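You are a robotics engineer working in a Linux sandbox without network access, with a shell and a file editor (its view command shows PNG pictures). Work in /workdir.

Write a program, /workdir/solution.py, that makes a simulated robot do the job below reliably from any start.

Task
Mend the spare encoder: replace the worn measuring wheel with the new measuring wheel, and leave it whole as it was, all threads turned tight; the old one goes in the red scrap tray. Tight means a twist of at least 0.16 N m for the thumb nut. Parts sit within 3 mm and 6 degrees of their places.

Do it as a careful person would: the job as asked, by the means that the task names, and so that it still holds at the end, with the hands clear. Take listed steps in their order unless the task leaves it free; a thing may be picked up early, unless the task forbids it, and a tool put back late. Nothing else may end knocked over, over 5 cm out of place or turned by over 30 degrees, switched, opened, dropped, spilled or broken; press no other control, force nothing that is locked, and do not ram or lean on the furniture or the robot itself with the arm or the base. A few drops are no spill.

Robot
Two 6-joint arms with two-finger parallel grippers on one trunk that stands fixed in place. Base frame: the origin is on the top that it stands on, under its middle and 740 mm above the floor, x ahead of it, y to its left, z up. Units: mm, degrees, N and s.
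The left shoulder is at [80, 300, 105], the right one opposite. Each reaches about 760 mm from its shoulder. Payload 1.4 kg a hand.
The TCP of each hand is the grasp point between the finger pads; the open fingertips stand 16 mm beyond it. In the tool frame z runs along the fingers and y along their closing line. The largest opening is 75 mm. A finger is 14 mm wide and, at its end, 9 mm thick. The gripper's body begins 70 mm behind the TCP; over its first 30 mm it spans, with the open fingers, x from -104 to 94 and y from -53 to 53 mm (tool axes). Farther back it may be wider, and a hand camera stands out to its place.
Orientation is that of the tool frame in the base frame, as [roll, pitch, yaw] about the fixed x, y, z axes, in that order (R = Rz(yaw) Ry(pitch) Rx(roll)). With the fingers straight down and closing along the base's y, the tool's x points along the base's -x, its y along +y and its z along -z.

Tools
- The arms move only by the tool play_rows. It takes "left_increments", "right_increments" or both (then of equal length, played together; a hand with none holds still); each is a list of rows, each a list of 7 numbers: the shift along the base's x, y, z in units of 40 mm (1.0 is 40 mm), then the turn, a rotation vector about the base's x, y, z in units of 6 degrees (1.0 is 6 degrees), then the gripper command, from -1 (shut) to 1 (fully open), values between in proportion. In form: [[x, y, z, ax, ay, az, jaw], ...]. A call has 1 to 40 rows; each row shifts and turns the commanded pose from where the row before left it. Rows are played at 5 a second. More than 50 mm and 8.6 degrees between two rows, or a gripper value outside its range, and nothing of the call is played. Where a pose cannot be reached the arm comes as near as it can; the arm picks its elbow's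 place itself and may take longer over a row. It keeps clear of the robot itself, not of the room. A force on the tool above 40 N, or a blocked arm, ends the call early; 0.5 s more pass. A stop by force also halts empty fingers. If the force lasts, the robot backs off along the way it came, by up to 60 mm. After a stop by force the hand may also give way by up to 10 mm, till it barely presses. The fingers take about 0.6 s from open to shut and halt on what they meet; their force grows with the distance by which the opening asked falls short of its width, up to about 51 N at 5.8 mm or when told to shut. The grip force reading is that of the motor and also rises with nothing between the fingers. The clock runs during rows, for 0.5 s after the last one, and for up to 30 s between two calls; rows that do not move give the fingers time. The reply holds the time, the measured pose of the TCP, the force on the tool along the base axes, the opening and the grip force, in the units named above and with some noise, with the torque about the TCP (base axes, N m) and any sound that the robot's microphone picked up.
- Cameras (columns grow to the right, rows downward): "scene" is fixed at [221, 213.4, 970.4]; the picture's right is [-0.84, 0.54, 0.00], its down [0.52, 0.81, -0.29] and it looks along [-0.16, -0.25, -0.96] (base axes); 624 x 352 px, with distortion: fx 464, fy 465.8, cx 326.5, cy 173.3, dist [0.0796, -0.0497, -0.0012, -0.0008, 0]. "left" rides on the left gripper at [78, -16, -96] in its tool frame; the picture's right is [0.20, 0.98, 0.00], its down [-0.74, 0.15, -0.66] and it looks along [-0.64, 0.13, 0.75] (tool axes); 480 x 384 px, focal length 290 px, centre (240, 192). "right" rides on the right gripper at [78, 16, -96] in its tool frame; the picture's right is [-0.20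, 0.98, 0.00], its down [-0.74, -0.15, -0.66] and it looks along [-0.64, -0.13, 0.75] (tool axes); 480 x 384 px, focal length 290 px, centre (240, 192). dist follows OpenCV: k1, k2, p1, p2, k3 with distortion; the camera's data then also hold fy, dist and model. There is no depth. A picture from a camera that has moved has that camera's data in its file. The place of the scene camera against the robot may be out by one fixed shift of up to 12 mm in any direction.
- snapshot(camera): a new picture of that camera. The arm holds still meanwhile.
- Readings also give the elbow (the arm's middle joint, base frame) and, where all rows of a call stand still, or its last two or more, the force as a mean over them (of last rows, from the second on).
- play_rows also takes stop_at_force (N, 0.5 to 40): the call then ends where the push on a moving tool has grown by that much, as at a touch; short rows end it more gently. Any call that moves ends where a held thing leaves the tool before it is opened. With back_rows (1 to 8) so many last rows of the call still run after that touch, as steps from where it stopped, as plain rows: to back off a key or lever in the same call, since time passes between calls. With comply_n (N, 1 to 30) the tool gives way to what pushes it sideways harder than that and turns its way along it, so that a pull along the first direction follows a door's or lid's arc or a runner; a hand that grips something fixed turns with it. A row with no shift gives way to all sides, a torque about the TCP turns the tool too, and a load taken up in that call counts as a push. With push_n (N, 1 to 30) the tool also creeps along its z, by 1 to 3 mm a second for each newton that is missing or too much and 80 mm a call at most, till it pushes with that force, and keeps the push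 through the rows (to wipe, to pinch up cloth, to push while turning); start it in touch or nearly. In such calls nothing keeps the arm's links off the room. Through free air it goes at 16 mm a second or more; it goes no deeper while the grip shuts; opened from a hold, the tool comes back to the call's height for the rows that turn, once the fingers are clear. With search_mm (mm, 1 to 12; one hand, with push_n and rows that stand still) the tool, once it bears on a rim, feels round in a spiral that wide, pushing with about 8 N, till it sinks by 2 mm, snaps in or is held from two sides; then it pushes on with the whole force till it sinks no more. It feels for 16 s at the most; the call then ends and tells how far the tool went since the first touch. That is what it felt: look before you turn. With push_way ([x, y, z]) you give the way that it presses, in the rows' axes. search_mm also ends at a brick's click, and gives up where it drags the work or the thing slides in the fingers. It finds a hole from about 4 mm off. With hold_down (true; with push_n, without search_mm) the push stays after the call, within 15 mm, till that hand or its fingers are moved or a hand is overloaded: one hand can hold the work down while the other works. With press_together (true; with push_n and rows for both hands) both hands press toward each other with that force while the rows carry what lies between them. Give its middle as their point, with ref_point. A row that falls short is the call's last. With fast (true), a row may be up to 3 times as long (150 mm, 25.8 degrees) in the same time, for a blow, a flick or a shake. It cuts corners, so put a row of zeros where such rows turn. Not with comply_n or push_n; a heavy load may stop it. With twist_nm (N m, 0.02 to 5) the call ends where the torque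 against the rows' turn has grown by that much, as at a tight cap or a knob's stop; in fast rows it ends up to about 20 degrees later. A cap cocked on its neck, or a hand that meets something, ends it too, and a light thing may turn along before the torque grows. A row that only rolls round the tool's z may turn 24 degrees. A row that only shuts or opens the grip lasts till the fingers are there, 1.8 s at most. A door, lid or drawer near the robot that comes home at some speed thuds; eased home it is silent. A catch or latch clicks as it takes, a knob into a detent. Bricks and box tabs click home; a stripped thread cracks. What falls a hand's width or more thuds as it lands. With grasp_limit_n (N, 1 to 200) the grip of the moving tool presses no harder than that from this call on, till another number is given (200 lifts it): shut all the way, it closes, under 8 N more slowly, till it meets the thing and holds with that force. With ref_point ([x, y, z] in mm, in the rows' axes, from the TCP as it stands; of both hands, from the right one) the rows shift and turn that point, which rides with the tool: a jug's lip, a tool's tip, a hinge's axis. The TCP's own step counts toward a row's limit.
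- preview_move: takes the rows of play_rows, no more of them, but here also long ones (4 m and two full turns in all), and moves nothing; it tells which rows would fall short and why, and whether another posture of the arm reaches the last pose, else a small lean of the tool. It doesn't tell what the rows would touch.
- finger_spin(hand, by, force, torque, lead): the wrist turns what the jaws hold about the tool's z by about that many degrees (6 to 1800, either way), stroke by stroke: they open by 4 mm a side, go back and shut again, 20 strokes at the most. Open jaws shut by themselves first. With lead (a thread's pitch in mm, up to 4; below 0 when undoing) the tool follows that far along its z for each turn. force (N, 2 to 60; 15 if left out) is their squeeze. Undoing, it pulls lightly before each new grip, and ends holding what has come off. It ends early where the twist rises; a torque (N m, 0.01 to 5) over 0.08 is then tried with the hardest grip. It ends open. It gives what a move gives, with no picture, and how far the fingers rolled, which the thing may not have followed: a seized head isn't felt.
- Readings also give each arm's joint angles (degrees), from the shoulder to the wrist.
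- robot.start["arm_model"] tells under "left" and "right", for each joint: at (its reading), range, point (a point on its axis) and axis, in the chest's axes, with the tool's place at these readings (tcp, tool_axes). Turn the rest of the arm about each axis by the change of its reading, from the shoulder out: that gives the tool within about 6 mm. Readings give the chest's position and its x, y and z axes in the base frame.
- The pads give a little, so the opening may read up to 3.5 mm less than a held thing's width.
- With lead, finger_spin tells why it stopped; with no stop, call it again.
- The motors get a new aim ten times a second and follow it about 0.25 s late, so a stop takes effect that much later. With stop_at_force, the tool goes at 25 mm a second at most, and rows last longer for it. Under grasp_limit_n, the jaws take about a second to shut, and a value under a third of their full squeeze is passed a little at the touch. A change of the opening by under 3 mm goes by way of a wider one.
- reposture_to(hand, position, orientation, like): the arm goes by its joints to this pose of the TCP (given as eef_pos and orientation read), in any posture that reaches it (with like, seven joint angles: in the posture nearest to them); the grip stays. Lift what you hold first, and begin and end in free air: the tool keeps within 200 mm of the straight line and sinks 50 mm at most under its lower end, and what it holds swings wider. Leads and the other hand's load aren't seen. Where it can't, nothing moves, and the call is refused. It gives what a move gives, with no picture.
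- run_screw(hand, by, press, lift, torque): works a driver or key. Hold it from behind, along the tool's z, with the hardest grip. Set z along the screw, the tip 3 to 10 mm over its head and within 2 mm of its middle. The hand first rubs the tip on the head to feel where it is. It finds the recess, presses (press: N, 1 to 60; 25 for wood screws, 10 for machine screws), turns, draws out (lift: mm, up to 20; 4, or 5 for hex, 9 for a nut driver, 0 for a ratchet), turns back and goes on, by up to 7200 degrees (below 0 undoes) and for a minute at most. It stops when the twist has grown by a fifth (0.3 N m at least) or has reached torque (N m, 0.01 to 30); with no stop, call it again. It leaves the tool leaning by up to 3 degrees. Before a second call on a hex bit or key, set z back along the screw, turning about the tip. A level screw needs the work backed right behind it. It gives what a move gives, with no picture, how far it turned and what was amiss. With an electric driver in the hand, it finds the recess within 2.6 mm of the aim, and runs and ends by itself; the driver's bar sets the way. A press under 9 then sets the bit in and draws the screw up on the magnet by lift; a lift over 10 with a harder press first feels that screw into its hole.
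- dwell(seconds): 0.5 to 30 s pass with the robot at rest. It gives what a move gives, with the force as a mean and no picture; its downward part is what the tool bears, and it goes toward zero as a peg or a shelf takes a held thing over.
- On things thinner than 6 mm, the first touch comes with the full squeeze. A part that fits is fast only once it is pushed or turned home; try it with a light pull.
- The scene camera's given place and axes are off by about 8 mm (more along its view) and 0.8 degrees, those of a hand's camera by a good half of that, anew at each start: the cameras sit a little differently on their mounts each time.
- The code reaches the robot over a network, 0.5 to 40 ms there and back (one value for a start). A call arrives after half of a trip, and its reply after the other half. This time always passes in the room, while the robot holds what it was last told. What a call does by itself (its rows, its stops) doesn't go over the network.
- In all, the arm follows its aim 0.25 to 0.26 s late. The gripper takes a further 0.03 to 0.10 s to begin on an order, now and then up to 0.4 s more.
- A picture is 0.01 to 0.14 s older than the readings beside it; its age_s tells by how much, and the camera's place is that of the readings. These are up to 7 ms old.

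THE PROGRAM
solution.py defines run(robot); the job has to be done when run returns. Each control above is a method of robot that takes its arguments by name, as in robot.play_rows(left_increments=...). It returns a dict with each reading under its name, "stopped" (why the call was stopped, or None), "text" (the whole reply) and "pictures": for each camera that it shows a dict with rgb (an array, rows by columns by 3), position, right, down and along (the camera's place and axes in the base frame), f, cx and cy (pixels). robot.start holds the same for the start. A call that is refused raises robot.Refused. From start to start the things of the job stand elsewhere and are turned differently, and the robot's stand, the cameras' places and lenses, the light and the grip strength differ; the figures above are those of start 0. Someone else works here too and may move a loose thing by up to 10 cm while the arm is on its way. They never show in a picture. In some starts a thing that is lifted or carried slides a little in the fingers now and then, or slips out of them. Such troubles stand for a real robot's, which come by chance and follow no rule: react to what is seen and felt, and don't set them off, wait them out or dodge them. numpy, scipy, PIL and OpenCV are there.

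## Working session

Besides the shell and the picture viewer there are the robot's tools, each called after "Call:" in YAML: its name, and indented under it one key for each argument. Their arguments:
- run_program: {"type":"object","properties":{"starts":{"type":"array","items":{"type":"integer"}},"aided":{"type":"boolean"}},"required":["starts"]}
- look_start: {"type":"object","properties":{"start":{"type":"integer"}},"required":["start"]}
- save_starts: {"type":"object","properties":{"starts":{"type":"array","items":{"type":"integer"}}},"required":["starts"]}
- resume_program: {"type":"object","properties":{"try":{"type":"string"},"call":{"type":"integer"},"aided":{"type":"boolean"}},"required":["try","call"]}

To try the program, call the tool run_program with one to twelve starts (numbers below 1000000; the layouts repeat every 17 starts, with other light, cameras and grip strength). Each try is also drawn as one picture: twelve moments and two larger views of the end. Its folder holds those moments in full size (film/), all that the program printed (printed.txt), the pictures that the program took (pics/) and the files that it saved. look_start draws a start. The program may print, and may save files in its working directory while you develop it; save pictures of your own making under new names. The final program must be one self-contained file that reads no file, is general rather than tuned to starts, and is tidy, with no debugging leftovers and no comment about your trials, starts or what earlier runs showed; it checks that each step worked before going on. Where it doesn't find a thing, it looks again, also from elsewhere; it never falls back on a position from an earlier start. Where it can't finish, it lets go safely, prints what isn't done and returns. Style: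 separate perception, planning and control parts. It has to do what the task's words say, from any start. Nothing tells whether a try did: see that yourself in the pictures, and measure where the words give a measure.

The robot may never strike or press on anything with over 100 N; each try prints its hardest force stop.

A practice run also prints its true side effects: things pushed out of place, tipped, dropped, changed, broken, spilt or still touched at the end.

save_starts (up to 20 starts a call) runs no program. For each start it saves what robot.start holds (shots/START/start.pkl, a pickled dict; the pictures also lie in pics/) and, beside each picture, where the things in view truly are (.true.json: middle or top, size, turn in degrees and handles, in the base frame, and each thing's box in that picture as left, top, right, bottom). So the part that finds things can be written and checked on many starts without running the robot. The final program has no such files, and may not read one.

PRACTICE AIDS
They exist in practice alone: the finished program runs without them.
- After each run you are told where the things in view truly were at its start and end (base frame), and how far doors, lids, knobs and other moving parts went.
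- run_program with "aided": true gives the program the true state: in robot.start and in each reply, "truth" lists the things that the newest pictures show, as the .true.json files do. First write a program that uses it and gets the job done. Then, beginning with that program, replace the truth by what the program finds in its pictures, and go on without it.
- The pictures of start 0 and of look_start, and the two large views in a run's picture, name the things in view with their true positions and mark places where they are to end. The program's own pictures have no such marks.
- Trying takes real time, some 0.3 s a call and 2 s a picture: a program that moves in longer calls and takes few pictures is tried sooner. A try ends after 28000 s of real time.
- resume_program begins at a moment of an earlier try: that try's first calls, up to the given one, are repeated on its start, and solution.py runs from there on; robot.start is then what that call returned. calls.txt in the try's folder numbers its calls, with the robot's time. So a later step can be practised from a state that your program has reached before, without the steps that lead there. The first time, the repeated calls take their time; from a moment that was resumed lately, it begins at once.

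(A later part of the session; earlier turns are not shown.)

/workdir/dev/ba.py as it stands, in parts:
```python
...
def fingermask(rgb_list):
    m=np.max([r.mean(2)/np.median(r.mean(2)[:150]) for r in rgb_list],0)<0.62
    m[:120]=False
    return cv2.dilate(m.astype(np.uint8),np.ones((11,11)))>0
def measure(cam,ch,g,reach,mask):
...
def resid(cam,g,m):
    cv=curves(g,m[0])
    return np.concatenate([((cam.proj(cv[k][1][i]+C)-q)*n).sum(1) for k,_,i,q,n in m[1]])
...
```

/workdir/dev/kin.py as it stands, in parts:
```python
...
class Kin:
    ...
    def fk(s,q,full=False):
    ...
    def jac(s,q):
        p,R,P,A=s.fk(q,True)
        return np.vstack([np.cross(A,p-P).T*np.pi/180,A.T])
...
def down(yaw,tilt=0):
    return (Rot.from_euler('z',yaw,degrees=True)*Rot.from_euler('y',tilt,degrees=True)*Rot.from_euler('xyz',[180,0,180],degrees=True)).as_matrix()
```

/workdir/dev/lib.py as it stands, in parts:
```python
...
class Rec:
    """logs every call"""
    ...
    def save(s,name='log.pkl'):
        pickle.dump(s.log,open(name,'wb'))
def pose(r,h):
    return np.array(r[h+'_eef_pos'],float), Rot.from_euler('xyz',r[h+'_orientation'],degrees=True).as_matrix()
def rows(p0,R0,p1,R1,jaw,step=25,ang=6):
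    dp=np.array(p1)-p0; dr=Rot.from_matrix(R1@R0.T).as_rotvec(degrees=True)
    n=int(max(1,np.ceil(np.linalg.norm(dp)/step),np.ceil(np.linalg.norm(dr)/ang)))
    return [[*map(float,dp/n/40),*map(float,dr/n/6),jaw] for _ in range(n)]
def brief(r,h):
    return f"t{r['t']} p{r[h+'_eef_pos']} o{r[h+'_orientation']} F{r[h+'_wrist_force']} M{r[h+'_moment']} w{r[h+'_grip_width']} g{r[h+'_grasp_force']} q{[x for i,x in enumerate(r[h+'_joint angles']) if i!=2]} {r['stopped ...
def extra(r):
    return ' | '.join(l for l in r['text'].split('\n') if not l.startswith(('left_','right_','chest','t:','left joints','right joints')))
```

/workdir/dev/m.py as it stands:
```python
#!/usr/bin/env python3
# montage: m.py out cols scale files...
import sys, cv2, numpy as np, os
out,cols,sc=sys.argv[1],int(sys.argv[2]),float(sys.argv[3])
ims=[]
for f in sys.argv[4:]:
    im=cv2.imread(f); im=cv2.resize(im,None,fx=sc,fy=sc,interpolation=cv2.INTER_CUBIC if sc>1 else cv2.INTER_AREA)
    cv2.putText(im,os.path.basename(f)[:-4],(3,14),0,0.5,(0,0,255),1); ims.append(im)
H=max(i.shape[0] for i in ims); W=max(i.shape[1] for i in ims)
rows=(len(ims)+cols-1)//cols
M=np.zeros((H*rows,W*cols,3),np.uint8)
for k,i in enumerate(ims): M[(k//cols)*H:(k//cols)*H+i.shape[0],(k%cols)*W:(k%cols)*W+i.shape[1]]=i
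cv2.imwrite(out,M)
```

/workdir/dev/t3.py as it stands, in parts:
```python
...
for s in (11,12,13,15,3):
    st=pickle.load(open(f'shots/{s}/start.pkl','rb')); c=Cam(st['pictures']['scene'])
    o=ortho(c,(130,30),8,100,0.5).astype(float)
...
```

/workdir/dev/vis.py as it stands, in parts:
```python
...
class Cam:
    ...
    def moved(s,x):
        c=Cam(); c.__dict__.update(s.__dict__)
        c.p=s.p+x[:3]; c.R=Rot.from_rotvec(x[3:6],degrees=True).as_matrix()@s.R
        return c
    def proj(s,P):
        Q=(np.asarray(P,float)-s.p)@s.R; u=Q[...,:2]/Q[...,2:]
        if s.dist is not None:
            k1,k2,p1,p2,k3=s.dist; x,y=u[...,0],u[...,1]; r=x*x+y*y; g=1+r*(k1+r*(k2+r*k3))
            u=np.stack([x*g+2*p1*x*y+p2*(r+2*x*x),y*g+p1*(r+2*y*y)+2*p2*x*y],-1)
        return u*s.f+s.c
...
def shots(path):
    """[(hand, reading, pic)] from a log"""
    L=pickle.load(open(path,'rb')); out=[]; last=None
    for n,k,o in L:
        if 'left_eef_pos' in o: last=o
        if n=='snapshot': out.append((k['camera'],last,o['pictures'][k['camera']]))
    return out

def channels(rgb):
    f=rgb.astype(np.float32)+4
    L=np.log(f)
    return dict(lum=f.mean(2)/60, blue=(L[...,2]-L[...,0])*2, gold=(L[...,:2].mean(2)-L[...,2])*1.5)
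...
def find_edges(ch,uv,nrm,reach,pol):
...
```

View /workdir/dev/v.png

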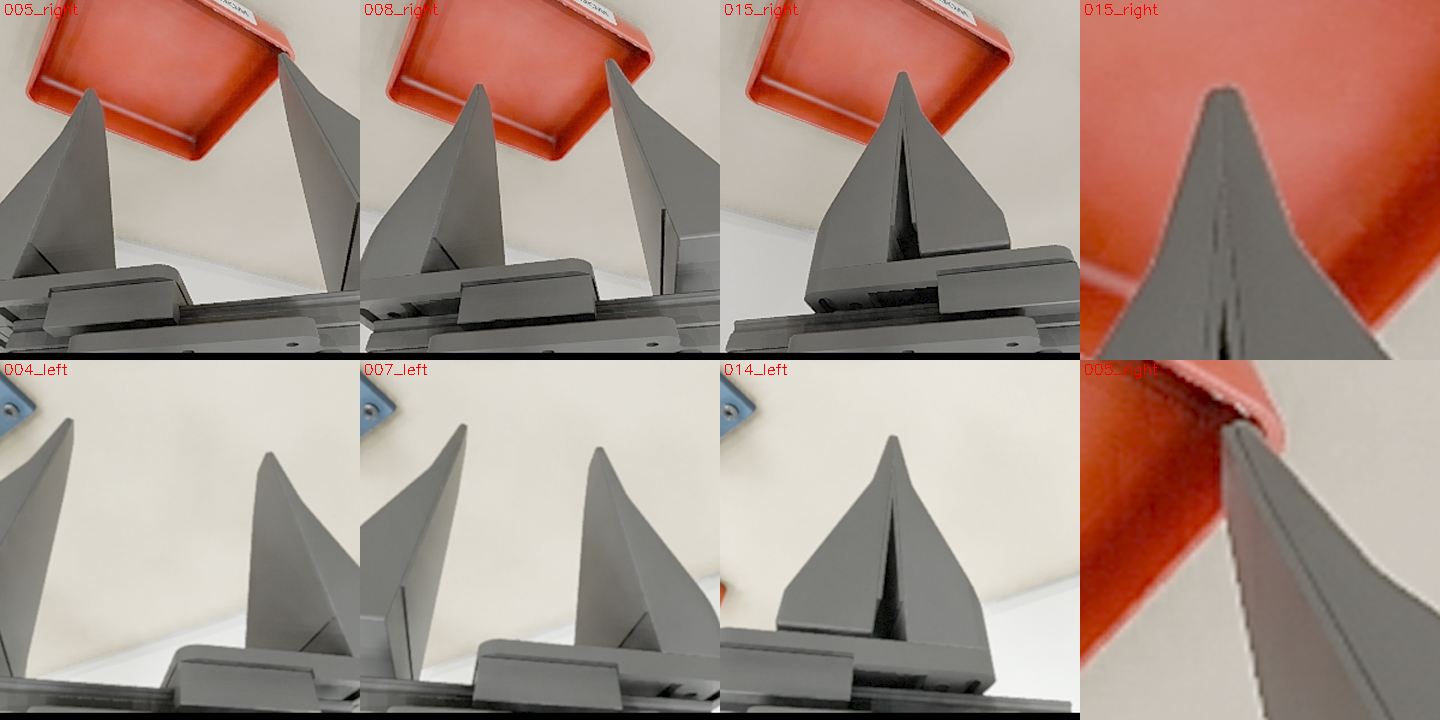

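```bash
cd /workdir; cat > dev/t4.py <<'E'
import sys; sys.path.insert(0,'/workdir/dev')
from lib import *; from vis import *
np.set_printoptions(precision=4)
for run in ('004_start0','005_start3','005_start7'):
  S=shots(f'runs/{run}/log.pkl')
  for h in ('left','right'):
    A=[];B=[]
    for hh,r,p in S:
        if hh!=h: continue
        c=Cam(p); t,R=pose(r,h); A.append(R.T@(c.p-t)); B.append(R.T@c.R)
    print(run,h,np.mean(A,0),np.std(A,0),np.mean(B,0).T.ravel())
E
python3 dev/t4.py; cd runs/005_start0/pics;  python3 - <<'E'
import cv2,numpy as np
T=[]
for f in ('004_left.png','014_left.png'):
    im=cv2.imread(f); im=cv2.resize(im[120:340,40:440],None,fx=2,fy=2,interpolation=cv2.INTER_CUBIC)
    for x in range(40,440,20): cv2.line(im,((x-40)*2,0),((x-40)*2,440),(0,200,0),1) if x%100==0 else cv2.line(im,((x-40)*2,0),((x-40)*2,8),(0,0,255),1)
    for y in range(120,340,20): cv2.line(im,(0,(y-120)*2),(800,(y-120)*2),(0,200,0),1) if y%100==0 else 0
    T.append(im)
cv2.imwrite('/workdir/dev/v.png',np.hstack(T))
E
```

```text
004_start0 left [ 77.1572 -17.4603 -96.7684] [0.8612 0.3447 0.4482] [ 0.2014  0.9795 -0.0001 -0.7376  0.1516 -0.658  -0.6445  0.1326  0.7531]
004_start0 right [ 78.3142  16.0795 -96.0985] [0.1877 0.1363 0.1351] [-0.2038  0.979   0.0023 -0.7388 -0.1523 -0.6565 -0.6423 -0.1355  0.7543]
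005_start3 left [ 78.9982 -14.453  -97.1282] [0.0582 0.0735 0.0379] [ 0.2024  0.9793  0.0013 -0.7389  0.1536 -0.6561 -0.6427  0.1318  0.7547]
005_start3 right [ 77.8767  16.4585 -95.9024] [0.0475 0.1649 0.169 ] [-0.2037  0.979   0.0001 -0.7396 -0.1539 -0.6553 -0.6415 -0.1336  0.7554]
005_start7 left [ 79.4503 -16.8161 -96.8597] [0.043  0.0293 0.0402] [ 0.2028  0.9792  0.0008 -0.7376  0.1533 -0.6576 -0.644   0.1327  0.7534]
005_start7 right [ 78.4582  16.1032 -96.1121] [0.0416 0.0485 0.0227] [-0.2032  0.9791  0.0016 -0.7388 -0.1522 -0.6565 -0.6426 -0.1346  0.7543]
```

View /workdir/dev/v.png

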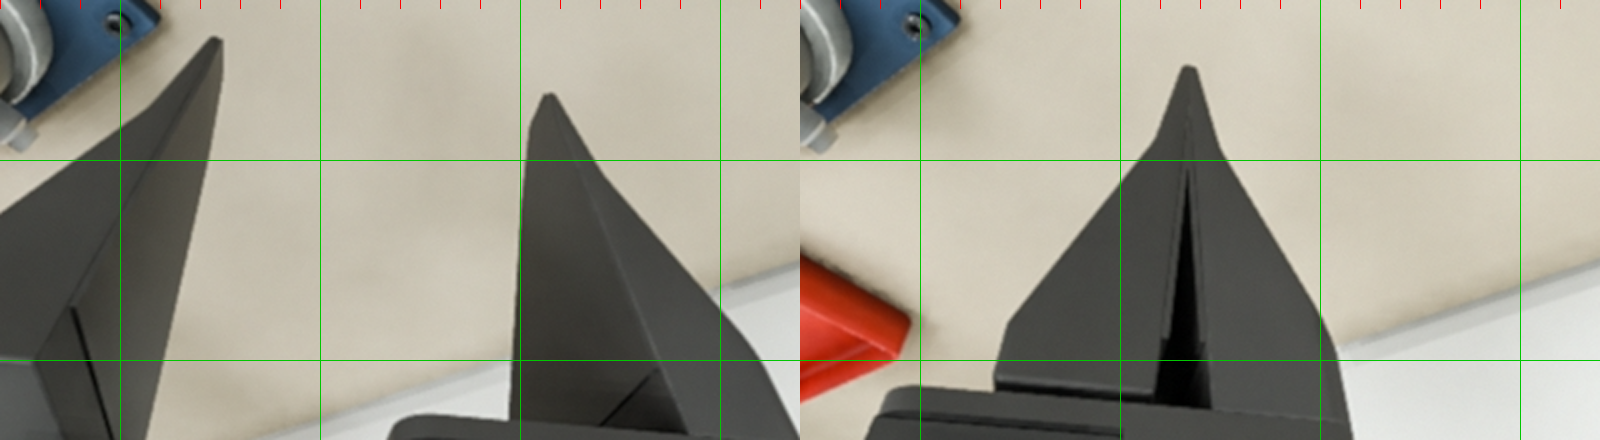

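```bash
cd /workdir; cat > dev/fing.py <<'E'
import sys; sys.path.insert(0,'/workdir/dev')
from lib import *; from vis import *
def nominal(h,rgb):
    s=1 if h=='left' else -1
    return Cam(dict(position=[78.25,-16.2*s,-96.0],right=[.2032*s,.9791,0.001],down=[-.7385,.153*s,-.6566],along=[-.643,.1335*s,.7543],f=289.9,cx=240,cy=192,rgb=rgb))
D=[]
for s in range(37):
    st=pickle.load(open(f'shots/{s}/start.pkl','rb'))
    for h in('left','right'): D.append(((s,h),st[h+'_grip_width'],st['pictures'][h]['rgb']))
for s in (0,3,7):
    for h,r,p in shots(f'runs/005_start{s}/log.pkl'): D.append(((s,h),round(r[h+'_grip_width']/25)*25,p['rgb']))
D=[(k,75 if w>74 else w,im) for k,w,im in D]
c=nominal('left',None)
A=np.array([(113.5,337.5),(151.5,157.5),(151,139.5),(146,138.5),(115,172.5),(40,226.5)])
B=np.array([(295.5,327.5),(305,185),(311.5,167),(317.5,167),(341.5,207.5),(415,292.5)])
def side(V,s,w): return V*[1,s,1]+[0,s*w/2,0]
V=least_squares(lambda v:np.r_[(c.proj(side(v.reshape(6,3),-1,75))-A).ravel(),(c.proj(side(v.reshape(6,3),1,75))-B).ravel(),(v[1::3]-[2,0,0,2,7,22])*1],np.tile([0,0,0.],6)).x.reshape(6,3)
print(V)
NS=[14,5,3,7,10]
def samples(V,w):
    P=[];T=[]
    for s in(-1,1):
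        W=side(V,s,w)
        for k,n in enumerate(NS):
            t=np.linspace(.15,.85,n)[:,None] if k!=2 else np.array([[.3],[.5],[.7]])
            P.append(W[k]+t*(W[k+1]-W[k])); T.append(np.tile((W[k+1]-W[k])*s,(n,1)))
    return np.vstack(P),np.vstack(T)
seg=np.tile(np.repeat(range(5),NS),2)
def meas(cam,ch,V,w,reach):
    P,T=samples(V,w); uv=cam.proj(P); t=cam.proj(P+T*.01)-uv; t/=np.linalg.norm(t,axis=1)[:,None]; n=t[:,::-1]*[1,-1]
    off,st=find_edges(ch,uv,n,reach,1)
    ok=(st>0.12)&(uv[:,0]>5)&(uv[:,0]<475)&(uv[:,1]<315)
    if w<10: ok&=seg>=2
    return np.where(ok)[0],(uv+n*off[:,None])[ok],n[ok]
keys=sorted(set(k for k,_,_ in D)); X={k:np.zeros(6) for k in keys}
CH=[channels(im)['lum'] for _,_,im in D]
def res(x,V,h,w,m): return ((nominal(h,None).moved(x).proj(samples(V,w)[0][m[0]])-m[1])*m[2]).sum(1)
PR=np.array([1/2.3]*3+[1/0.3]*3)*0.2
for (k,w,im),ch in zip(D[:74],CH):
    x=X[k]
    for reach in (16,10,5,3):
        m=meas(nominal(k[1],im).moved(x),ch,V,w,reach)
        x=least_squares(lambda x:np.r_[res(x,V,k[1],w,m),x*PR*reach],x,loss='soft_l1',f_scale=reach/5,max_nfev=6).x
    X[k]=x
V0=V.copy()
for reach in (5,3,2,2,2):
    M=[meas(nominal(k[1],im).moved(X[k]),ch,V,w,reach) for (k,w,im),ch in zip(D,CH)]
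    def f(v):
        VV=v[:18].reshape(6,3); x=v[18:].reshape(-1,6)
        return np.concatenate([res(x[keys.index(k)],VV,k[1],w,m) for (k,w,_),m in zip(D,M)])
    v=np.r_[V.ravel(),np.concatenate([X[k] for k in keys])]
    own=np.concatenate([np.full(len(m[0]),keys.index(k)) for (k,_,_),m in zip(D,M)])
    pr=np.r_[np.full(18,0.05),np.tile(PR,len(keys))]; pr[[4,7]]=5; mu=np.r_[V0.ravel(),np.zeros(6*len(keys))]; mu[[4,7]]=0
    for it in range(2):
        r=f(v); J=np.zeros((len(r),len(v)))
        for j in range(18):
            d=v.copy(); d[j]+=1e-3; J[:,j]=(f(d)-r)/1e-3
        for j in range(6):
            d=v.copy(); d[18+j::6]+=1e-3; J[np.arange(len(r)),18+own*6+j]=(f(d)-r)/1e-3
        w_=1/(1+(r/0.5)**2)
        v=v-np.linalg.solve(J.T@(J*w_[:,None])+np.diag(pr**2),J.T@(w_*r)+pr**2*(v-mu))
    V=v[:18].reshape(6,3); X=dict(zip(keys,v[18:].reshape(-1,6)))
    print(np.median(np.abs(r)),V.ravel())
XX=np.array([X[k] for k in keys])
for h in (0,1): print(XX[h::2].mean(0),XX[h::2].std(0))
for k in keys[:8]+keys[14:16]+keys[34:42]: print(k,X[k])
pickle.dump((V,X),open('dev/fing.pkl','wb'))
E
time python3 dev/fing.py
```

```text
[[-68.84   6.78 -34.07]
 [-15.25   4.22  28.88]
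 [ -5.45   4.88  31.7 ]
 [ -3.14   6.72  28.68]
 [ -3.62  12.63  -0.16]
 [  6.21  20.85 -43.25]]
0.2442232279696107 [-80.73   4.62 -65.41  -7.28   0.09  14.81   5.37   0.42  15.94   5.62   3.25  16.96   6.4    7.71 -11.71   7.47  21.08 -46.46]
0.06785537687470228 [-55.62   2.44 -44.95  -7.38  -0.29  13.21   5.47   0.23  15.51   6.58   2.64  15.24   6.84   7.39 -12.53   7.1   20.91 -45.43]
0.06751349906756365 [-58.36   2.73 -45.98  -7.21  -0.36  12.56   5.33   0.24  15.69   6.66   2.6   15.14   6.78   7.44 -12.46   6.92  19.92 -42.56]
0.06491628259542291 [-57.68   2.71 -45.07  -7.42  -0.37  12.28   5.26   0.23  15.76   6.68   2.59  15.14   6.76   7.45 -12.44   6.89  20.16 -43.01]
0.06407427929559362 [-57.34   2.7  -44.66  -7.59  -0.37  12.06   5.19   0.22  15.83   6.69   2.58  15.14   6.75   7.46 -12.42   6.88  20.32 -43.37]
[-0.15  0.26  0.77 -0.09  0.03  0.08] [4.73 2.09 4.6  0.23 0.29 0.28]
[-0.31 -0.78 -0.15 -0.1  -0.02 -0.05] [4.46 2.1  4.06 0.26 0.27 0.29]
(0, 'left') [ 1.4   3.83 -1.45 -0.08  0.    0.38]
(0, 'right') [ 2.11 -1.1  -7.41 -0.1   0.3   0.56]
(1, 'left') [ 2.38 -3.46 -2.18 -0.5  -0.2   0.2 ]
(1, 'right') [-8.12 -1.15  2.78 -0.15 -0.11 -0.3 ]
(2, 'left') [-1.1  -2.21 -1.75  0.05  0.32  0.26]
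(2, 'right') [-1.96 -1.16 -3.27  0.14 -0.05 -0.36]
(3, 'left') [ 2.47  1.72 -2.93  0.04  0.17  0.21]
(3, 'right') [-8.77 -3.18  3.8  -0.28  0.1  -0.01]
(7, 'left') [-5.59  2.44  3.24 -0.16 -0.07 -0.38]
(7, 'right') [ 3.   -2.19  0.15 -0.2  -0.1   0.3 ]
(17, 'left') [-3.    1.56  5.79  0.09  0.49 -0.04]
(17, 'right') [-6.29 -2.09  4.   -0.21 -0.38  0.01]
(18, 'left') [ 3.36  3.54  0.91 -0.52  0.14 -0.09]
(18, 'right') [  5.39   2.03 -11.05  -0.31  -0.26   0.28]
(19, 'left') [-8.84 -0.63  6.79 -0.1  -0.33  0.18]
(19, 'right') [-1.53 -3.94 -3.2   0.04 -0.45  0.08]
(20, 'left') [ 2.56 -2.35 -0.54  0.15  0.08 -0.15]
(20, 'right') [ 3.04 -1.77 -0.19 -0.18 -0.06  0.49]
real	0m41.818s
user	0m42.777s
sys	0m0.635s
```

```bash
cd /workdir; cat > dev/t5.py <<'E'
import sys; sys.path.insert(0,'/workdir/dev')
from lib import *; from vis import *
def nominal(h,rgb):
    s=1 if h=='left' else -1
    return Cam(dict(position=[78.25,-16.2*s,-96.0],right=[.2032*s,.9791,0.001],down=[-.7385,.153*s,-.6566],along=[-.643,.1335*s,.7543],f=289.9,cx=240,cy=192,rgb=rgb))
V,MX=pickle.load(open('dev/fing.pkl','rb')); g,X=pickle.load(open('dev/X1.pkl','rb'))
S=shots('runs/004_start0/log.pkl'); st=pickle.load(open('shots/0/start.pkl','rb'))
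for h in('left','right'):
    k=Kin(st,h); m=nominal(h,None).moved(MX[(0,h)]); Js=[];Es=[]
    for i,(hh,r,p) in enumerate(S):
        if hh!=h or i in (2,10,11,20): continue
        c=Cam(p).moved(X[i]); R=c.R@m.R.T; t=c.p-R@m.p
        p0,R0=pose(r,h); q=np.array(r[h+'_joint angles'])[k.idx]
        e=np.r_[t-p0,Rot.from_matrix(R@R0.T).as_rotvec(degrees=True)]
        J=k.jac(q); Js.append(J); Es.append(e)
        print(i,q,'e',e,'dq',np.linalg.solve(J,e),'fk',k.fk(q)[0]-p0)
    W=np.array([1,1,1,4,4,4.])
    for sh in (0,1):
        A=np.vstack([np.c_[J,np.eye(6)[:,:3]*sh]*W[:,None] for J in Js]); b=np.concatenate([e*W for e in Es])
        x=np.linalg.lstsq(A,b,rcond=None)[0]; print(x, ((A@x-b).reshape(-1,6)/W).std(0))
E
python3 dev/t5.py
```

```text
0 [48.7 -3.6 99.8 83.1 89.4 -1.4] e [ 0.2   4.88  0.87 -0.43 -0.56 -0.19] dq [-0.64 -1.35  0.95 -0.28  0.12 -0.84] fk [0.07 0.08 0.32]
1 [75.3 10.9 83.5 85.1 89.5  0.7] e [-0.43  0.54 -0.57  0.39 -0.9  -0.43] dq [ 0.61 -0.02  0.18 -0.01  0.97  0.18] fk [-0.07  0.16  0.18]
3 [77.8 27.4 64.7 87.6 89.5  2.5] e [-0.41 -1.05 -2.56  0.91 -0.98 -0.51] dq [ 0.64  0.88 -0.62  0.42  1.15  0.13] fk [-0.22  0.35 -0.07]
4 [73.3 17.3 79.4 83.9 89.7 27.6] e [-2.68 -0.43 -1.71  0.9  -1.21 -0.76] dq [ 1.21  0.44 -0.23  0.29  1.42  0.46] fk [ 0.13 -0.    0.37]
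5 [ 80.1  17.4  79.   83.8  89.8 -24.5] e [ 0.    0.05 -1.55  0.83 -0.83 -0.41] dq [ 0.5   0.55 -0.2   0.31  0.96  0.1 ] fk [-0.2  -0.1   0.69]
6 [68.3  7.6 91.3 81.7 89.9 52.6] e [-2.82  0.05 -0.84  0.84 -1.24 -0.84] dq [ 1.36  0.17 -0.17  0.32  1.46  0.53] fk [0.15 0.15 0.19]
7 [66.6  1.3 97.7 81.1 90.  90.9] e [-3.02 -1.39 -0.54  1.19 -1.13 -0.7 ] dq [ 1.59  0.73 -0.89  0.8   1.51  0.9 ] fk [-0.33 -0.13  0.45]
8 [75.1 10.9 86.9 82.  90.   0.8] e [-0.14  0.91 -0.99  0.39 -0.94 -0.44] dq [ 0.57 -0.1   0.37 -0.13  1.01  0.13] fk [0.18 0.04 0.06]
9 [ 75.3  -6.3 102.4  64.4  89.9   0.8] e [-1.4   3.06 -0.86  0.46 -1.28 -0.65] dq [ 0.97 -0.63  0.73  0.02  1.38 -0.16] fk [ 0.09 -0.21  0.51]
12 [ 64.  -10.2 105.   75.1  87.6 -10.5] e [-0.93  6.25  0.15 -0.58 -0.77 -0.32] dq [-0.13 -2.07  1.64 -0.41  0.35 -0.52] fk [0.13 0.06 0.34]
13 [ 49.   -3.5 100.1  83.   89.5  -1.6] e [-0.43  4.32  1.   -0.49 -0.64 -0.55] dq [-0.37 -1.43  0.98 -0.33  0.15 -0.92] fk [ 0.09 -0.03  0.22]
[ 0.64 -0.22  0.38 -0.04  0.97  0.05  0.    0.    0.  ] [1.07 2.49 1.22 0.71 0.19 0.21]
[-0.54  1.2  -1.86  0.75  0.91 -1.11 -8.21  3.67 -2.87] [1.06 2.07 0.58 0.71 0.19 0.22]
14 [56.7  6.4 89.8 83.3 89.6  3.7] e [-6.36  3.55  0.62  2.06 -1.29 -3.46] dq [ 0.87 -2.37  2.11 -2.2  -0.02  4.33] fk [-0.06  0.18  0.05]
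15 [71.8 19.5 75.7 84.5 90.  53.6] e [-7.01  8.85 -0.89  1.54 -1.02 -3.44] dq [ 1.5  -0.82  1.06 -2.03  0.52  4.93] fk [0.   0.14 0.02]
16 [70.9 14.1 83.7 82.7 90.1 92.4] e [-7.07  9.41 -0.59  1.25 -1.07 -3.17] dq [ 1.97 -0.52  0.68 -1.68  0.56  5.15] fk [ 0.06 -0.02 -0.49]
17 [77.8 24.5 68.9 86.3 90.   0.6] e [-9.48  7.03 -2.28  1.65 -0.89 -3.33] dq [ 1.48 -0.76  1.3  -2.35  0.55  4.81] fk [0.02 0.14 0.31]
18 [77.9  6.3 90.4 63.8 89.7  0.3] e [-10.38   6.04   0.04   1.77  -0.03  -3.07] dq [ 1.97 -0.84  1.2  -2.12  1.37  4.87] fk [0.39 0.18 0.07]
19 [ 74.9  -9.  109.9  49.4  88.8  -2.4] e [-12.06   4.09   2.18   2.13   0.09  -2.81] dq [ 2.79 -1.66  1.57 -2.05  2.21  5.18] fk [0.27 0.1  0.19]
21 [ 64.5 -32.2 146.9  16.5  79.9  -8.8] e [-10.27  -1.8    5.36   2.03   0.4   -1.87] dq [ 2.69 -3.75  1.67 -0.28  2.61  3.99] fk [-0.01  0.01  0.03]
22 [69.3  1.5 94.3 73.9 88.2 -8.5] e [-9.03  3.9   0.84  2.14 -0.51 -3.2 ] dq [ 1.63 -1.93  1.8  -2.2   0.59  4.8 ] fk [0.07 0.5  0.18]
23 [57.1  7.1 89.4 83.5 89.5  3.5] e [-7.45  4.43  0.64  1.93 -1.31 -3.08] dq [ 1.22 -2.23  1.97 -2.1   0.05  4.3 ] fk [-0.11 -0.02  0.24]
[ 1.57 -1.45  1.52 -2.12  0.66  4.58  0.    0.    0.  ] [1.05 2.68 2.12 0.42 0.69 0.16]
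[ -0.8    0.2    3.68  -5.86   0.3    2.33 -15.99  -3.93  17.25] [0.9  1.17 1.16 0.35 0.12 0.28]
```

```bash
cd /workdir; cat > dev/ba3.py <<'E'
import sys; sys.path.insert(0,'/workdir/dev')
from ba import *
S=shots('runs/004_start0/log.pkl')
masks={h:fingermask([p['rgb'] for hh,_,p in S if hh==h]) for h in('left','right')}
cams=[Cam(p) for _,_,p in S]; chs=[channels(c.rgb) for c in cams]
g,X=pickle.load(open('dev/X1.pkl','rb'))
use=[i for i in range(len(S)) if i not in (2,10,11,20)]
g.update(fl=0,frr=0,kl=0,kr=0)
free=['a','b','h','ab','bb','fr','fz','frb','nr','wrb','rr','rz','fl','frr','kl','kr']
def mk(i,x,g):
    c=cams[i].moved(x); L=S[i][0]=='left'; c.f=c.f*(1+g['fl' if L else 'frr']/100); c.dist=np.array([g['kl' if L else 'kr']/100,0,0,0,0]); return c
for reach in (3,2,2):
    Ms={i:measure(mk(i,X[i],g),chs[i],g,reach,masks[S[i][0]]) for i in use}
    def f(v):
        gg=dict(g); gg.update(zip(free,v[:len(free)])); x=v[len(free):].reshape(-1,6)
        return np.concatenate([np.r_[resid(mk(i,x[k],gg),gg,Ms[i]),x[k][:3]/100,x[k][3:]/30] for k,i in enumerate(use)])
    v=np.r_[[g[k] for k in free],X[use].ravel()]
    for it in range(4):
        r=f(v); J=np.zeros((len(r),len(v))); 
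        own=np.concatenate([np.full(sum(len(m[2]) for m in Ms[i][1])+6,k) for k,i in enumerate(use)])
        for j in range(len(free)):
            d=v.copy(); d[j]+=1e-3; J[:,j]=(f(d)-r)/1e-3
        for j in range(6):
            d=v.copy(); d[len(free)+j::6]+=1e-3; J[np.arange(len(r)),len(free)+own*6+j]=(f(d)-r)/1e-3
        w=1/(1+(r/0.5)**2); H=J.T@(J*w[:,None])+1e-4*np.eye(len(v))
        v=v-np.linalg.solve(H,J.T@(w*r))
    g.update(zip(free,v[:len(free)])); X[use]=v[len(free):].reshape(-1,6)
    print({k:round(float(g[k]),2) for k in free},np.median(np.abs(r)))
sd=np.sqrt(np.diag(np.linalg.inv(H)))*0.25
print(sd[:len(free)])
for k,i in enumerate(use): print(i,X[i],sd[len(free)+6*k:][:6])
E
time python3 dev/ba3.py
```

```text
{'a': 48.23, 'b': 60.17, 'h': 7.87, 'ab': 47.73, 'bb': 59.95, 'fr': 37.24, 'fz': 21.55, 'frb': 36.68, 'nr': 15.76, 'wrb': 14.2, 'rr': 30.87, 'rz': 76.12, 'fl': 0.12, 'frr': -0.99, 'kl': 0.18, 'kr': 0.14} 0.13583473388150336
{'a': 48.22, 'b': 60.18, 'h': 7.83, 'ab': 47.75, 'bb': 59.96, 'fr': 37.26, 'fz': 21.32, 'frb': 36.68, 'nr': 15.75, 'wrb': 14.2, 'rr': 30.81, 'rz': 76.25, 'fl': 0.02, 'frr': -1.12, 'kl': 0.23, 'kr': 0.13} 0.13471387034992038
{'a': 48.19, 'b': 60.13, 'h': 7.85, 'ab': 47.7, 'bb': 59.89, 'fr': 37.24, 'fz': 21.25, 'frb': 36.64, 'nr': 15.73, 'wrb': 14.16, 'rr': 30.72, 'rz': 76.42, 'fl': -0.08, 'frr': -1.16, 'kl': 0.24, 'kr': 0.16} 0.13552470810803136
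[0.08 0.1  0.16 0.11 0.15 0.07 0.19 0.06 0.04 0.04 0.05 0.07 0.29 0.31 0.17 0.17]
0 [ 2.1  10.72  0.35 -0.29 -0.52 -0.48] [0.24 0.72 0.44 0.12 0.08 0.08]
1 [ 2.78  3.45 -0.66  0.63 -0.83 -0.64] [0.21 0.35 0.55 0.06 0.04 0.07]
3 [ 3.07  1.78 -2.45  0.93 -0.95 -0.78] [0.26 0.11 0.56 0.09 0.06 0.08]
4 [-1.49  4.15 -2.2   0.99 -1.1  -0.98] [0.33 0.13 0.51 0.05 0.05 0.06]
5 [ 3.99  0.17 -0.81  0.92 -0.77 -0.73] [0.11 0.25 0.52 0.07 0.03 0.08]
6 [-3.56  5.45 -2.53  1.04 -1.02 -1.12] [0.37 0.13 0.5  0.02 0.06 0.06]
7 [-7.11  2.73 -3.17  1.23 -0.95 -1.03] [0.32 0.24 0.5  0.04 0.06 0.06]
8 [ 3.1   3.66 -1.01  0.64 -0.88 -0.72] [0.2  0.33 0.51 0.06 0.04 0.07]
9 [ 2.63  6.74 -1.59  0.7  -1.27 -0.89] [0.27 0.42 0.45 0.09 0.05 0.13]
12 [ 2.56 10.44 -1.24 -0.32 -0.8  -0.65] [0.27 0.71 0.46 0.11 0.06 0.06]
13 [ 1.74 10.36  0.48 -0.22 -0.6  -0.87] [0.22 0.72 0.44 0.12 0.08 0.07]
14 [-12.3    2.87   2.58   2.06  -1.21  -4.11] [0.21 0.7  0.49 0.11 0.08 0.08]
15 [-8.94  9.6   2.28  1.64 -0.5  -3.9 ] [0.44 0.12 0.56 0.03 0.07 0.04]
16 [-7.46  9.79  4.3   1.58 -0.75 -3.6 ] [0.36 0.28 0.56 0.04 0.06 0.06]
17 [-14.08   5.73  -0.04   1.46  -0.59  -3.88] [0.25 0.34 0.55 0.06 0.04 0.07]
18 [-15.26   3.59   1.78   1.67   0.36  -3.75] [0.31 0.44 0.46 0.1  0.05 0.14]
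19 [-17.21   1.31   2.45   2.05   0.6   -3.41] [0.4  0.53 0.42 0.1  0.05 0.15]
21 [-14.88  -4.27   6.13   1.39   1.01  -2.4 ] [0.35 0.51 0.38 0.11 0.06 0.11]
22 [-14.5    2.22   2.21   1.83  -0.29  -3.82] [0.27 0.65 0.5  0.09 0.06 0.07]
23 [-13.3    3.49   2.78   1.82  -1.2   -3.72] [0.19 0.69 0.49 0.11 0.08 0.07]
real	0m10.949s
user	0m12.187s
sys	0m0.241s
```

```bash
cd /workdir; cat >> dev/lib.py <<'E'
class Arm:
    def __init__(s,rb,h):
        s.rb=rb; s.h=h; s.p,s.R=pose(rb.last,h); s.jaw=1
    def play(s,rw,tag='',**k):
        r=s.rb.play_rows(**{s.h+'_increments':rw},**k); print(tag,brief(r,s.h),extra(r)); return r
    def sync(s): s.p,s.R=pose(s.rb.last,s.h)
    def go(s,p,R=None,step=25,tag='go',**k):
        R=s.R if R is None else R
        r=s.play(rows(s.p,s.R,p,R,s.jaw,step),tag,**k); s.p=np.array(p,float); s.R=R
        return r
    def grip(s,w,**k):
        s.jaw=max(-1,w/37.5-1); return s.play([[0]*6+[s.jaw]]*3,'grip',**k)
    def snap(s): return s.rb.snapshot(camera=s.h)
def truth(r,*names):
    t=r.get('truth'); t=t['things'] if isinstance(t,dict) else t
    return '; '.join(f"{x['name'][:9]} {x['centre']} y{x['yaw']} t{x['tilt']}" for x in t if 'centre' in x and 'tray' not in x['name'])
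E
cat > solution.py <<'E'
import sys; sys.path.insert(0,'/workdir/dev')
from lib import *
def run(robot):
    rb=Rec(robot); L=Arm(rb,'left')
    try:
        L.go((200,130,160),down(-50)); L.go((130,30,150),down(-50)); L.grip(48)
        L.go((130,30,119),step=8); L.snap()
        for i in range(6):
            r=rb.finger_spin(hand='left',by=-360,lead=-1.25,force=20,torque=0.6); print('spin',brief(r,'left'),extra(r))
            s=L.snap(); print(truth(s))
            if r['left_grasp_force']>5: break
    finally: rb.save()
E
```

```text
(no output)
```

Call:
run_program:
  starts: [0]
  aided: true

```text
start 0: the program ran to its end; ended at 104 s after 9 calls; force stops 0; side effects: wheel nut is still touched; picture: runs/007_start0/film.png
truly, at the start (base frame, mm): new measuring wheel middle [151.0, 184.0, 12.0], turned -57.0 degrees; thumb nut middle [130.0, 30.0, 111.0], turned -90.0 degrees; worn measuring wheel middle [130.0, 30.0, 78.0], turned -90.0 degrees; red scrap tray top [245.0, -165.0, 4.0], turned -91.0 degrees; scrap tray middle [245.0, -165.0, 14.0], turned -91.0 degrees
truly, at the end (base frame, mm): new measuring wheel middle [151.0, 184.0, 12.0], turned -57.0 degrees; clamp washer middle [130.0, 30.0, 95.0], turned -90.0 degrees; thumb nut middle [130.0, 30.0, 111.0], turned -39.0 degrees; worn measuring wheel middle [130.0, 30.0, 78.0], turned -90.0 degrees; red scrap tray top [245.0, -165.0, 4.0], turned -91.0 degrees; scrap tray middle [245.0, -165.0, 14.0], turned -91.0 degrees
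go t2.4 p[199.6, 131.3, 160.6] o[-179.7, 0.3, 130.0] F[-2.1, 3.6, -3.3] M[-0.1, 0.04, -0.12] w75.0 g0.1 q[50.1, -1.9, 98.3, 83.2, 89.7, 0.1]  
go t3.9 p[128.1, 34.2, 150.8] o[-179.6, -0.6, 129.8] F[-0.3, 3.8, -2.0] M[-0.01, 0.1, -0.09] w75.0 g0.0 q[71.9, 9.9, 88.0, 82.5, 89.4, 21.6]  
grip t5.2 p[128.3, 34.2, 150.8] o[-179.5, -0.6, 129.8] F[-1.2, 3.5, -1.8] M[0.02, 0.07, -0.03] w48.1 g0.0 q[71.8, 9.9, 88.0, 82.5, 89.3, 21.6]  
go t6.5 p[129.8, 29.6, 123.1] o[-179.3, 0.1, 129.8] F[0.7, -1.6, 1.3] M[0.03, 0.07, 0.03] w48.1 g0.2 q[71.8, 10.0, 94.1, 75.5, 89.3, 21.7]  
spin t75.2 p[134.3, 34.5, 110.9] o[179.9, 0.3, -128.6] F[-0.2, -0.5, -0.7] M[-0.03, -0.08, -0.04] w74.9 g0.1 q[66.4, -3.9, 111.5, 72.6, 90.2, 117.7]  fingers rolled: -63.0 | strokes: 4
new measu [151.0, 184.0, 12.0] y-57.0 t0; clamp was [130.0, 30.0, 95.0] y-90.0 t0; thumb nut [130.0, 30.0, 111.0] y-38.0 t0; worn meas [130.0, 30.0, 78.0] y-90.0 t0
spin t104.4 p[136.1, 37.0, 107.9] o[178.6, 0.4, -127.9] F[0.3, -2.5, 0.4] M[0.05, -0.1, -0.03] w32.5 g16.1 q[65.5, -3.2, 111.6, 73.1, 89.6, 117.6] the arm has no room for the strokes fingers rolled: -3.0 | strokes: 3 | stopped: the arm has no room for the strokes
new measu [151.0, 184.0, 12.0] y-57.0 t0; clamp was [130.0, 30.0, 95.0] y-90.0 t0; thumb nut [130.0, 30.0, 111.0] y-39.0 t0; worn meas [130.0, 30.0, 78.0] y-90.0 t0
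```

```bash
cd /workdir; cat runs/007_start0/calls.txt; python3 - <<'E'
import pickle
L=pickle.load(open('runs/007_start0/log.pkl','rb'))
for n,k,o in L:
    if n=='finger_spin': print(k); print([l for l in o['text'].split('\n') if not l.startswith(('right','chest'))]); print([k for k in o if not k.startswith(('right','left_'))])
E
cd runs/007_start0/pics; ../../../dev/m.py /workdir/dev/v.png 3 1 $(ls *left.png | grep -v ^000)
```

```text
1 2.4 s play_rows
2 3.9 s play_rows
3 5.2 s play_rows
4 6.5 s play_rows
5 6.5 s snapshot
6 75.2 s finger_spin
7 75.2 s snapshot
8 104.4 s finger_spin
9 104.5 s snapshot
{'hand': 'left', 'by': -360, 'lead': -1.25, 'force': 20, 'torque': 0.6}
['t: 75.2', 'left_eef_pos: [134.3, 34.5, 110.9]', 'left_orientation: [179.9, 0.3, -128.6]', 'left_wrist_force: [-0.2, -0.5, -0.7]', 'left_mean force: [-0.31, -0.51, -0.63]', 'left_moment: [-0.03, -0.08, -0.04]', 'left_grip_width: 74.9', 'left_grasp_force: 0.1', 'left_joint angles: [66.4, -3.9, 0.0, 111.5, 72.6, 90.2, 117.7]', 'left_elbow: [61.3, 300.3, 365.8]', 'fingers rolled: -63.0', 'strokes: 4']
['stopped', 'text', 't', 'chest position', 'chest axes', 'fingers rolled', 'strokes', 'truth', 'pictures']
{'hand': 'left', 'by': -360, 'lead': -1.25, 'force': 20, 'torque': 0.6}
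['t: 104.4', 'left_eef_pos: [136.1, 37.0, 107.9]', 'left_orientation: [178.6, 0.4, -127.9]', 'left_wrist_force: [0.3, -2.5, 0.4]', 'left_moment: [0.05, -0.1, -0.03]', 'left_grip_width: 32.5', 'left_grasp_force: 16.1', 'left_joint angles: [65.5, -3.2, 0.0, 111.6, 73.1, 89.6, 117.6]', 'left_elbow: [60.7, 292.1, 370.2]', 'fingers rolled: -3.0', 'strokes: 3', 'stopped: the arm has no room for the strokes']
['stopped', 'text', 't', 'chest position', 'chest axes', 'fingers rolled', 'strokes', 'truth', 'pictures']
```

View /workdir/dev/v.png

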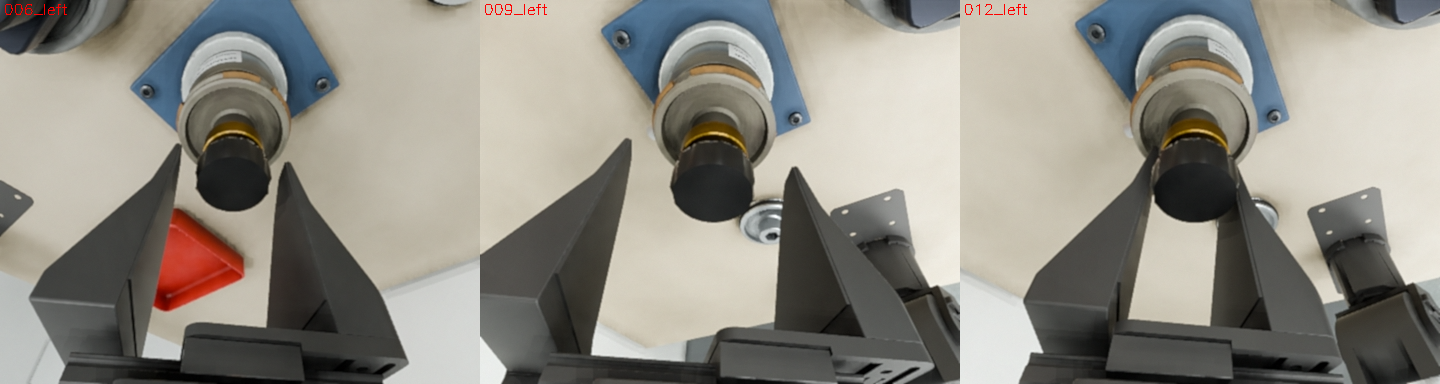

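```bash
cd /workdir; cat > solution.py <<'E'
import sys; sys.path.insert(0,'/workdir/dev')
from lib import *
def run(robot):
    rb=Rec(robot); L=Arm(rb,'left')
    try:
        L.go((200,130,160),down(-50)); L.go((130,30,150),down(-105)); L.grip(48)
        L.go((130,30,117),step=8); L.snap()
        for i in range(14):
            L.grip(-1)
            z0=rb.last['left_eef_pos'][2]
            if i==0:
                for k in range(8): L.go(L.p,down(-105+3*(k+1)),tag=' t')
                n=8
            else: n=10
            L.play([[0,0,0,0,0,2,-1]]*n,'turn'); L.R=down(15)
            L.go(L.p+[0,0,7],tag='pull')
            s=L.snap(); print(i,truth(s))
            if rb.last['left_eef_pos'][2]-z0>5: break
            L.go(L.p-[0,0,7],tag='back')
            L.grip(48)
            L.play([[0,0,0,0,0,-3,L.jaw]]*6+[[0,0,0,0,0,-2,L.jaw]],'ret'); L.R=down(-105)
    finally: rb.save()
E
```

```text
(no output)
```

Call:
run_program:
  starts: [0]
  aided: true

```text
start 0: the program ran to its end; ended at 138 s after 111 calls; force stops 0; side effects: none; picture: runs/008_start0/film.png
truly, at the start (base frame, mm): new measuring wheel middle [151.0, 184.0, 12.0], turned -57.0 degrees; thumb nut middle [130.0, 30.0, 111.0], turned -90.0 degrees; worn measuring wheel middle [130.0, 30.0, 78.0], turned -90.0 degrees; red scrap tray top [245.0, -165.0, 4.0], turned -91.0 degrees; scrap tray middle [245.0, -165.0, 14.0], turned -91.0 degrees
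truly, at the end (base frame, mm): new measuring wheel middle [151.0, 184.0, 12.0], turned -57.0 degrees; clamp washer middle [130.0, 30.0, 95.0], turned -90.0 degrees; thumb nut middle [130.0, 30.0, 117.0], turned 147.0 degrees; worn measuring wheel middle [130.0, 30.0, 78.0], turned -90.0 degrees; red scrap tray top [245.0, -165.0, 4.0], turned -91.0 degrees; scrap tray middle [245.0, -165.0, 14.0], turned -91.0 degrees
0.2, -166.1] F[2.2, -3.3, 2.4] M[-0.28, -0.12, -0.1] w32.1 g51.1 q[66.3, 2.8, 103.7, 73.8, 89.9, 80.2]  
grip t118.1 p[130.6, 29.4, 116.2] o[179.7, -0.1, -165.7] F[2.2, -2.9, 1.1] M[-0.01, 0.04, -0.07] w48.3 g0.0 q[66.4, 2.7, 103.8, 73.8, 90.0, 80.7]  
ret t120.0 p[132.9, 27.7, 117.6] o[179.9, 0.3, 75.9] F[1.1, -0.9, 0.3] M[-0.01, -0.01, 0.07] w48.3 g0.0 q[78.9, 10.4, 94.8, 74.5, 90.0, -25.3]  
grip t121.3 p[129.6, 28.5, 117.3] o[-179.4, 0.3, 75.3] F[0.7, -0.4, 1.1] M[-0.04, 0.46, 0.08] w32.2 g50.9 q[79.1, 10.3, 95.1, 74.6, 89.4, -25.6]  
turn t123.8 p[131.8, 29.9, 117.3] o[179.5, 0.0, -166.2] F[2.2, -4.4, 1.5] M[-0.41, -0.03, -0.11] w32.2 g50.9 q[66.3, 3.0, 103.3, 74.2, 90.1, 80.1]  
pull t124.6 p[131.8, 30.5, 117.7] o[179.4, 0.0, -166.0] F[1.7, -2.6, -2.6] M[-0.39, -0.13, -0.05] w32.0 g50.8 q[66.2, 2.9, 103.3, 74.4, 90.1, 80.2]  
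12 new measu [151.0, 184.0, 12.0] y-57.0 t0; clamp was [130.0, 30.0, 95.0] y-90.0 t0; thumb nut [130.0, 30.0, 116.0] y27.0 t0; worn meas [130.0, 30.0, 78.0] y-90.0 t0
back t125.3 p[131.3, 29.5, 117.3] o[179.6, 0.0, -166.0] F[3.2, -3.6, 2.4] M[0.01, 0.06, -0.11] w32.0 g50.3 q[66.3, 2.9, 103.4, 74.1, 90.1, 80.3]  
grip t127.5 p[132.3, 30.1, 117.2] o[179.5, 0.1, -166.0] F[0.9, -0.3, -0.4] M[-0.03, 0.03, -0.01] w48.1 g0.0 q[66.2, 2.9, 103.4, 74.2, 90.1, 80.2]  
ret t129.4 p[131.7, 28.1, 116.8] o[179.8, 0.0, 75.7] F[0.5, 0.3, -1.0] M[-0.1, -0.02, 0.03] w48.1 g0.1 q[79.1, 10.5, 95.0, 74.4, 90.1, -25.2]  
grip t130.7 p[129.4, 28.2, 116.3] o[-179.5, 0.3, 75.2] F[0.8, -4.0, 2.9] M[0.04, 0.38, 0.08] w32.1 g50.1 q[79.2, 10.3, 95.2, 74.4, 89.4, -25.5]  
turn t133.2 p[131.5, 29.6, 116.4] o[179.8, -0.1, -165.8] F[5.7, -5.7, 3.3] M[0.1, 0.34, -0.12] w32.1 g51.4 q[66.2, 2.7, 103.8, 73.8, 90.0, 80.4]  
pull t133.9 p[131.3, 30.8, 116.6] o[179.5, -0.1, -165.5] F[0.4, 0.4, -4.8] M[0.2, 0.27, -0.16] w32.1 g50.6 q[66.2, 2.7, 103.8, 74.0, 90.0, 80.7]  
13 new measu [151.0, 184.0, 12.0] y-57.0 t0; clamp was [130.0, 30.0, 95.0] y-90.0 t0; thumb nut [130.0, 30.0, 117.0] y147.0 t0; worn meas [130.0, 30.0, 78.0] y-90.0 t0
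back t134.7 p[131.6, 29.7, 116.6] o[179.7, -0.1, -165.4] F[4.1, -5.4, 4.7] M[0.3, 0.25, -0.05] w32.1 g51.2 q[66.2, 2.7, 103.8, 73.8, 90.0, 80.9]  
grip t136.4 p[131.9, 30.0, 116.5] o[179.6, -0.1, -165.3] F[-0.6, 0.3, -0.2] M[-0.05, -0.02, -0.01] w48.1 g0.0 q[66.1, 2.7, 103.8, 73.8, 90.0, 80.8]  
ret t138.3 p[132.1, 29.1, 115.5] o[-180.0, -0.1, 75.7] F[1.8, -6.0, 2.8] M[0.05, 0.02, 0.11] w48.1 g0.2 q[79.0, 10.4, 95.4, 74.3, 90.0, -25.3]
```

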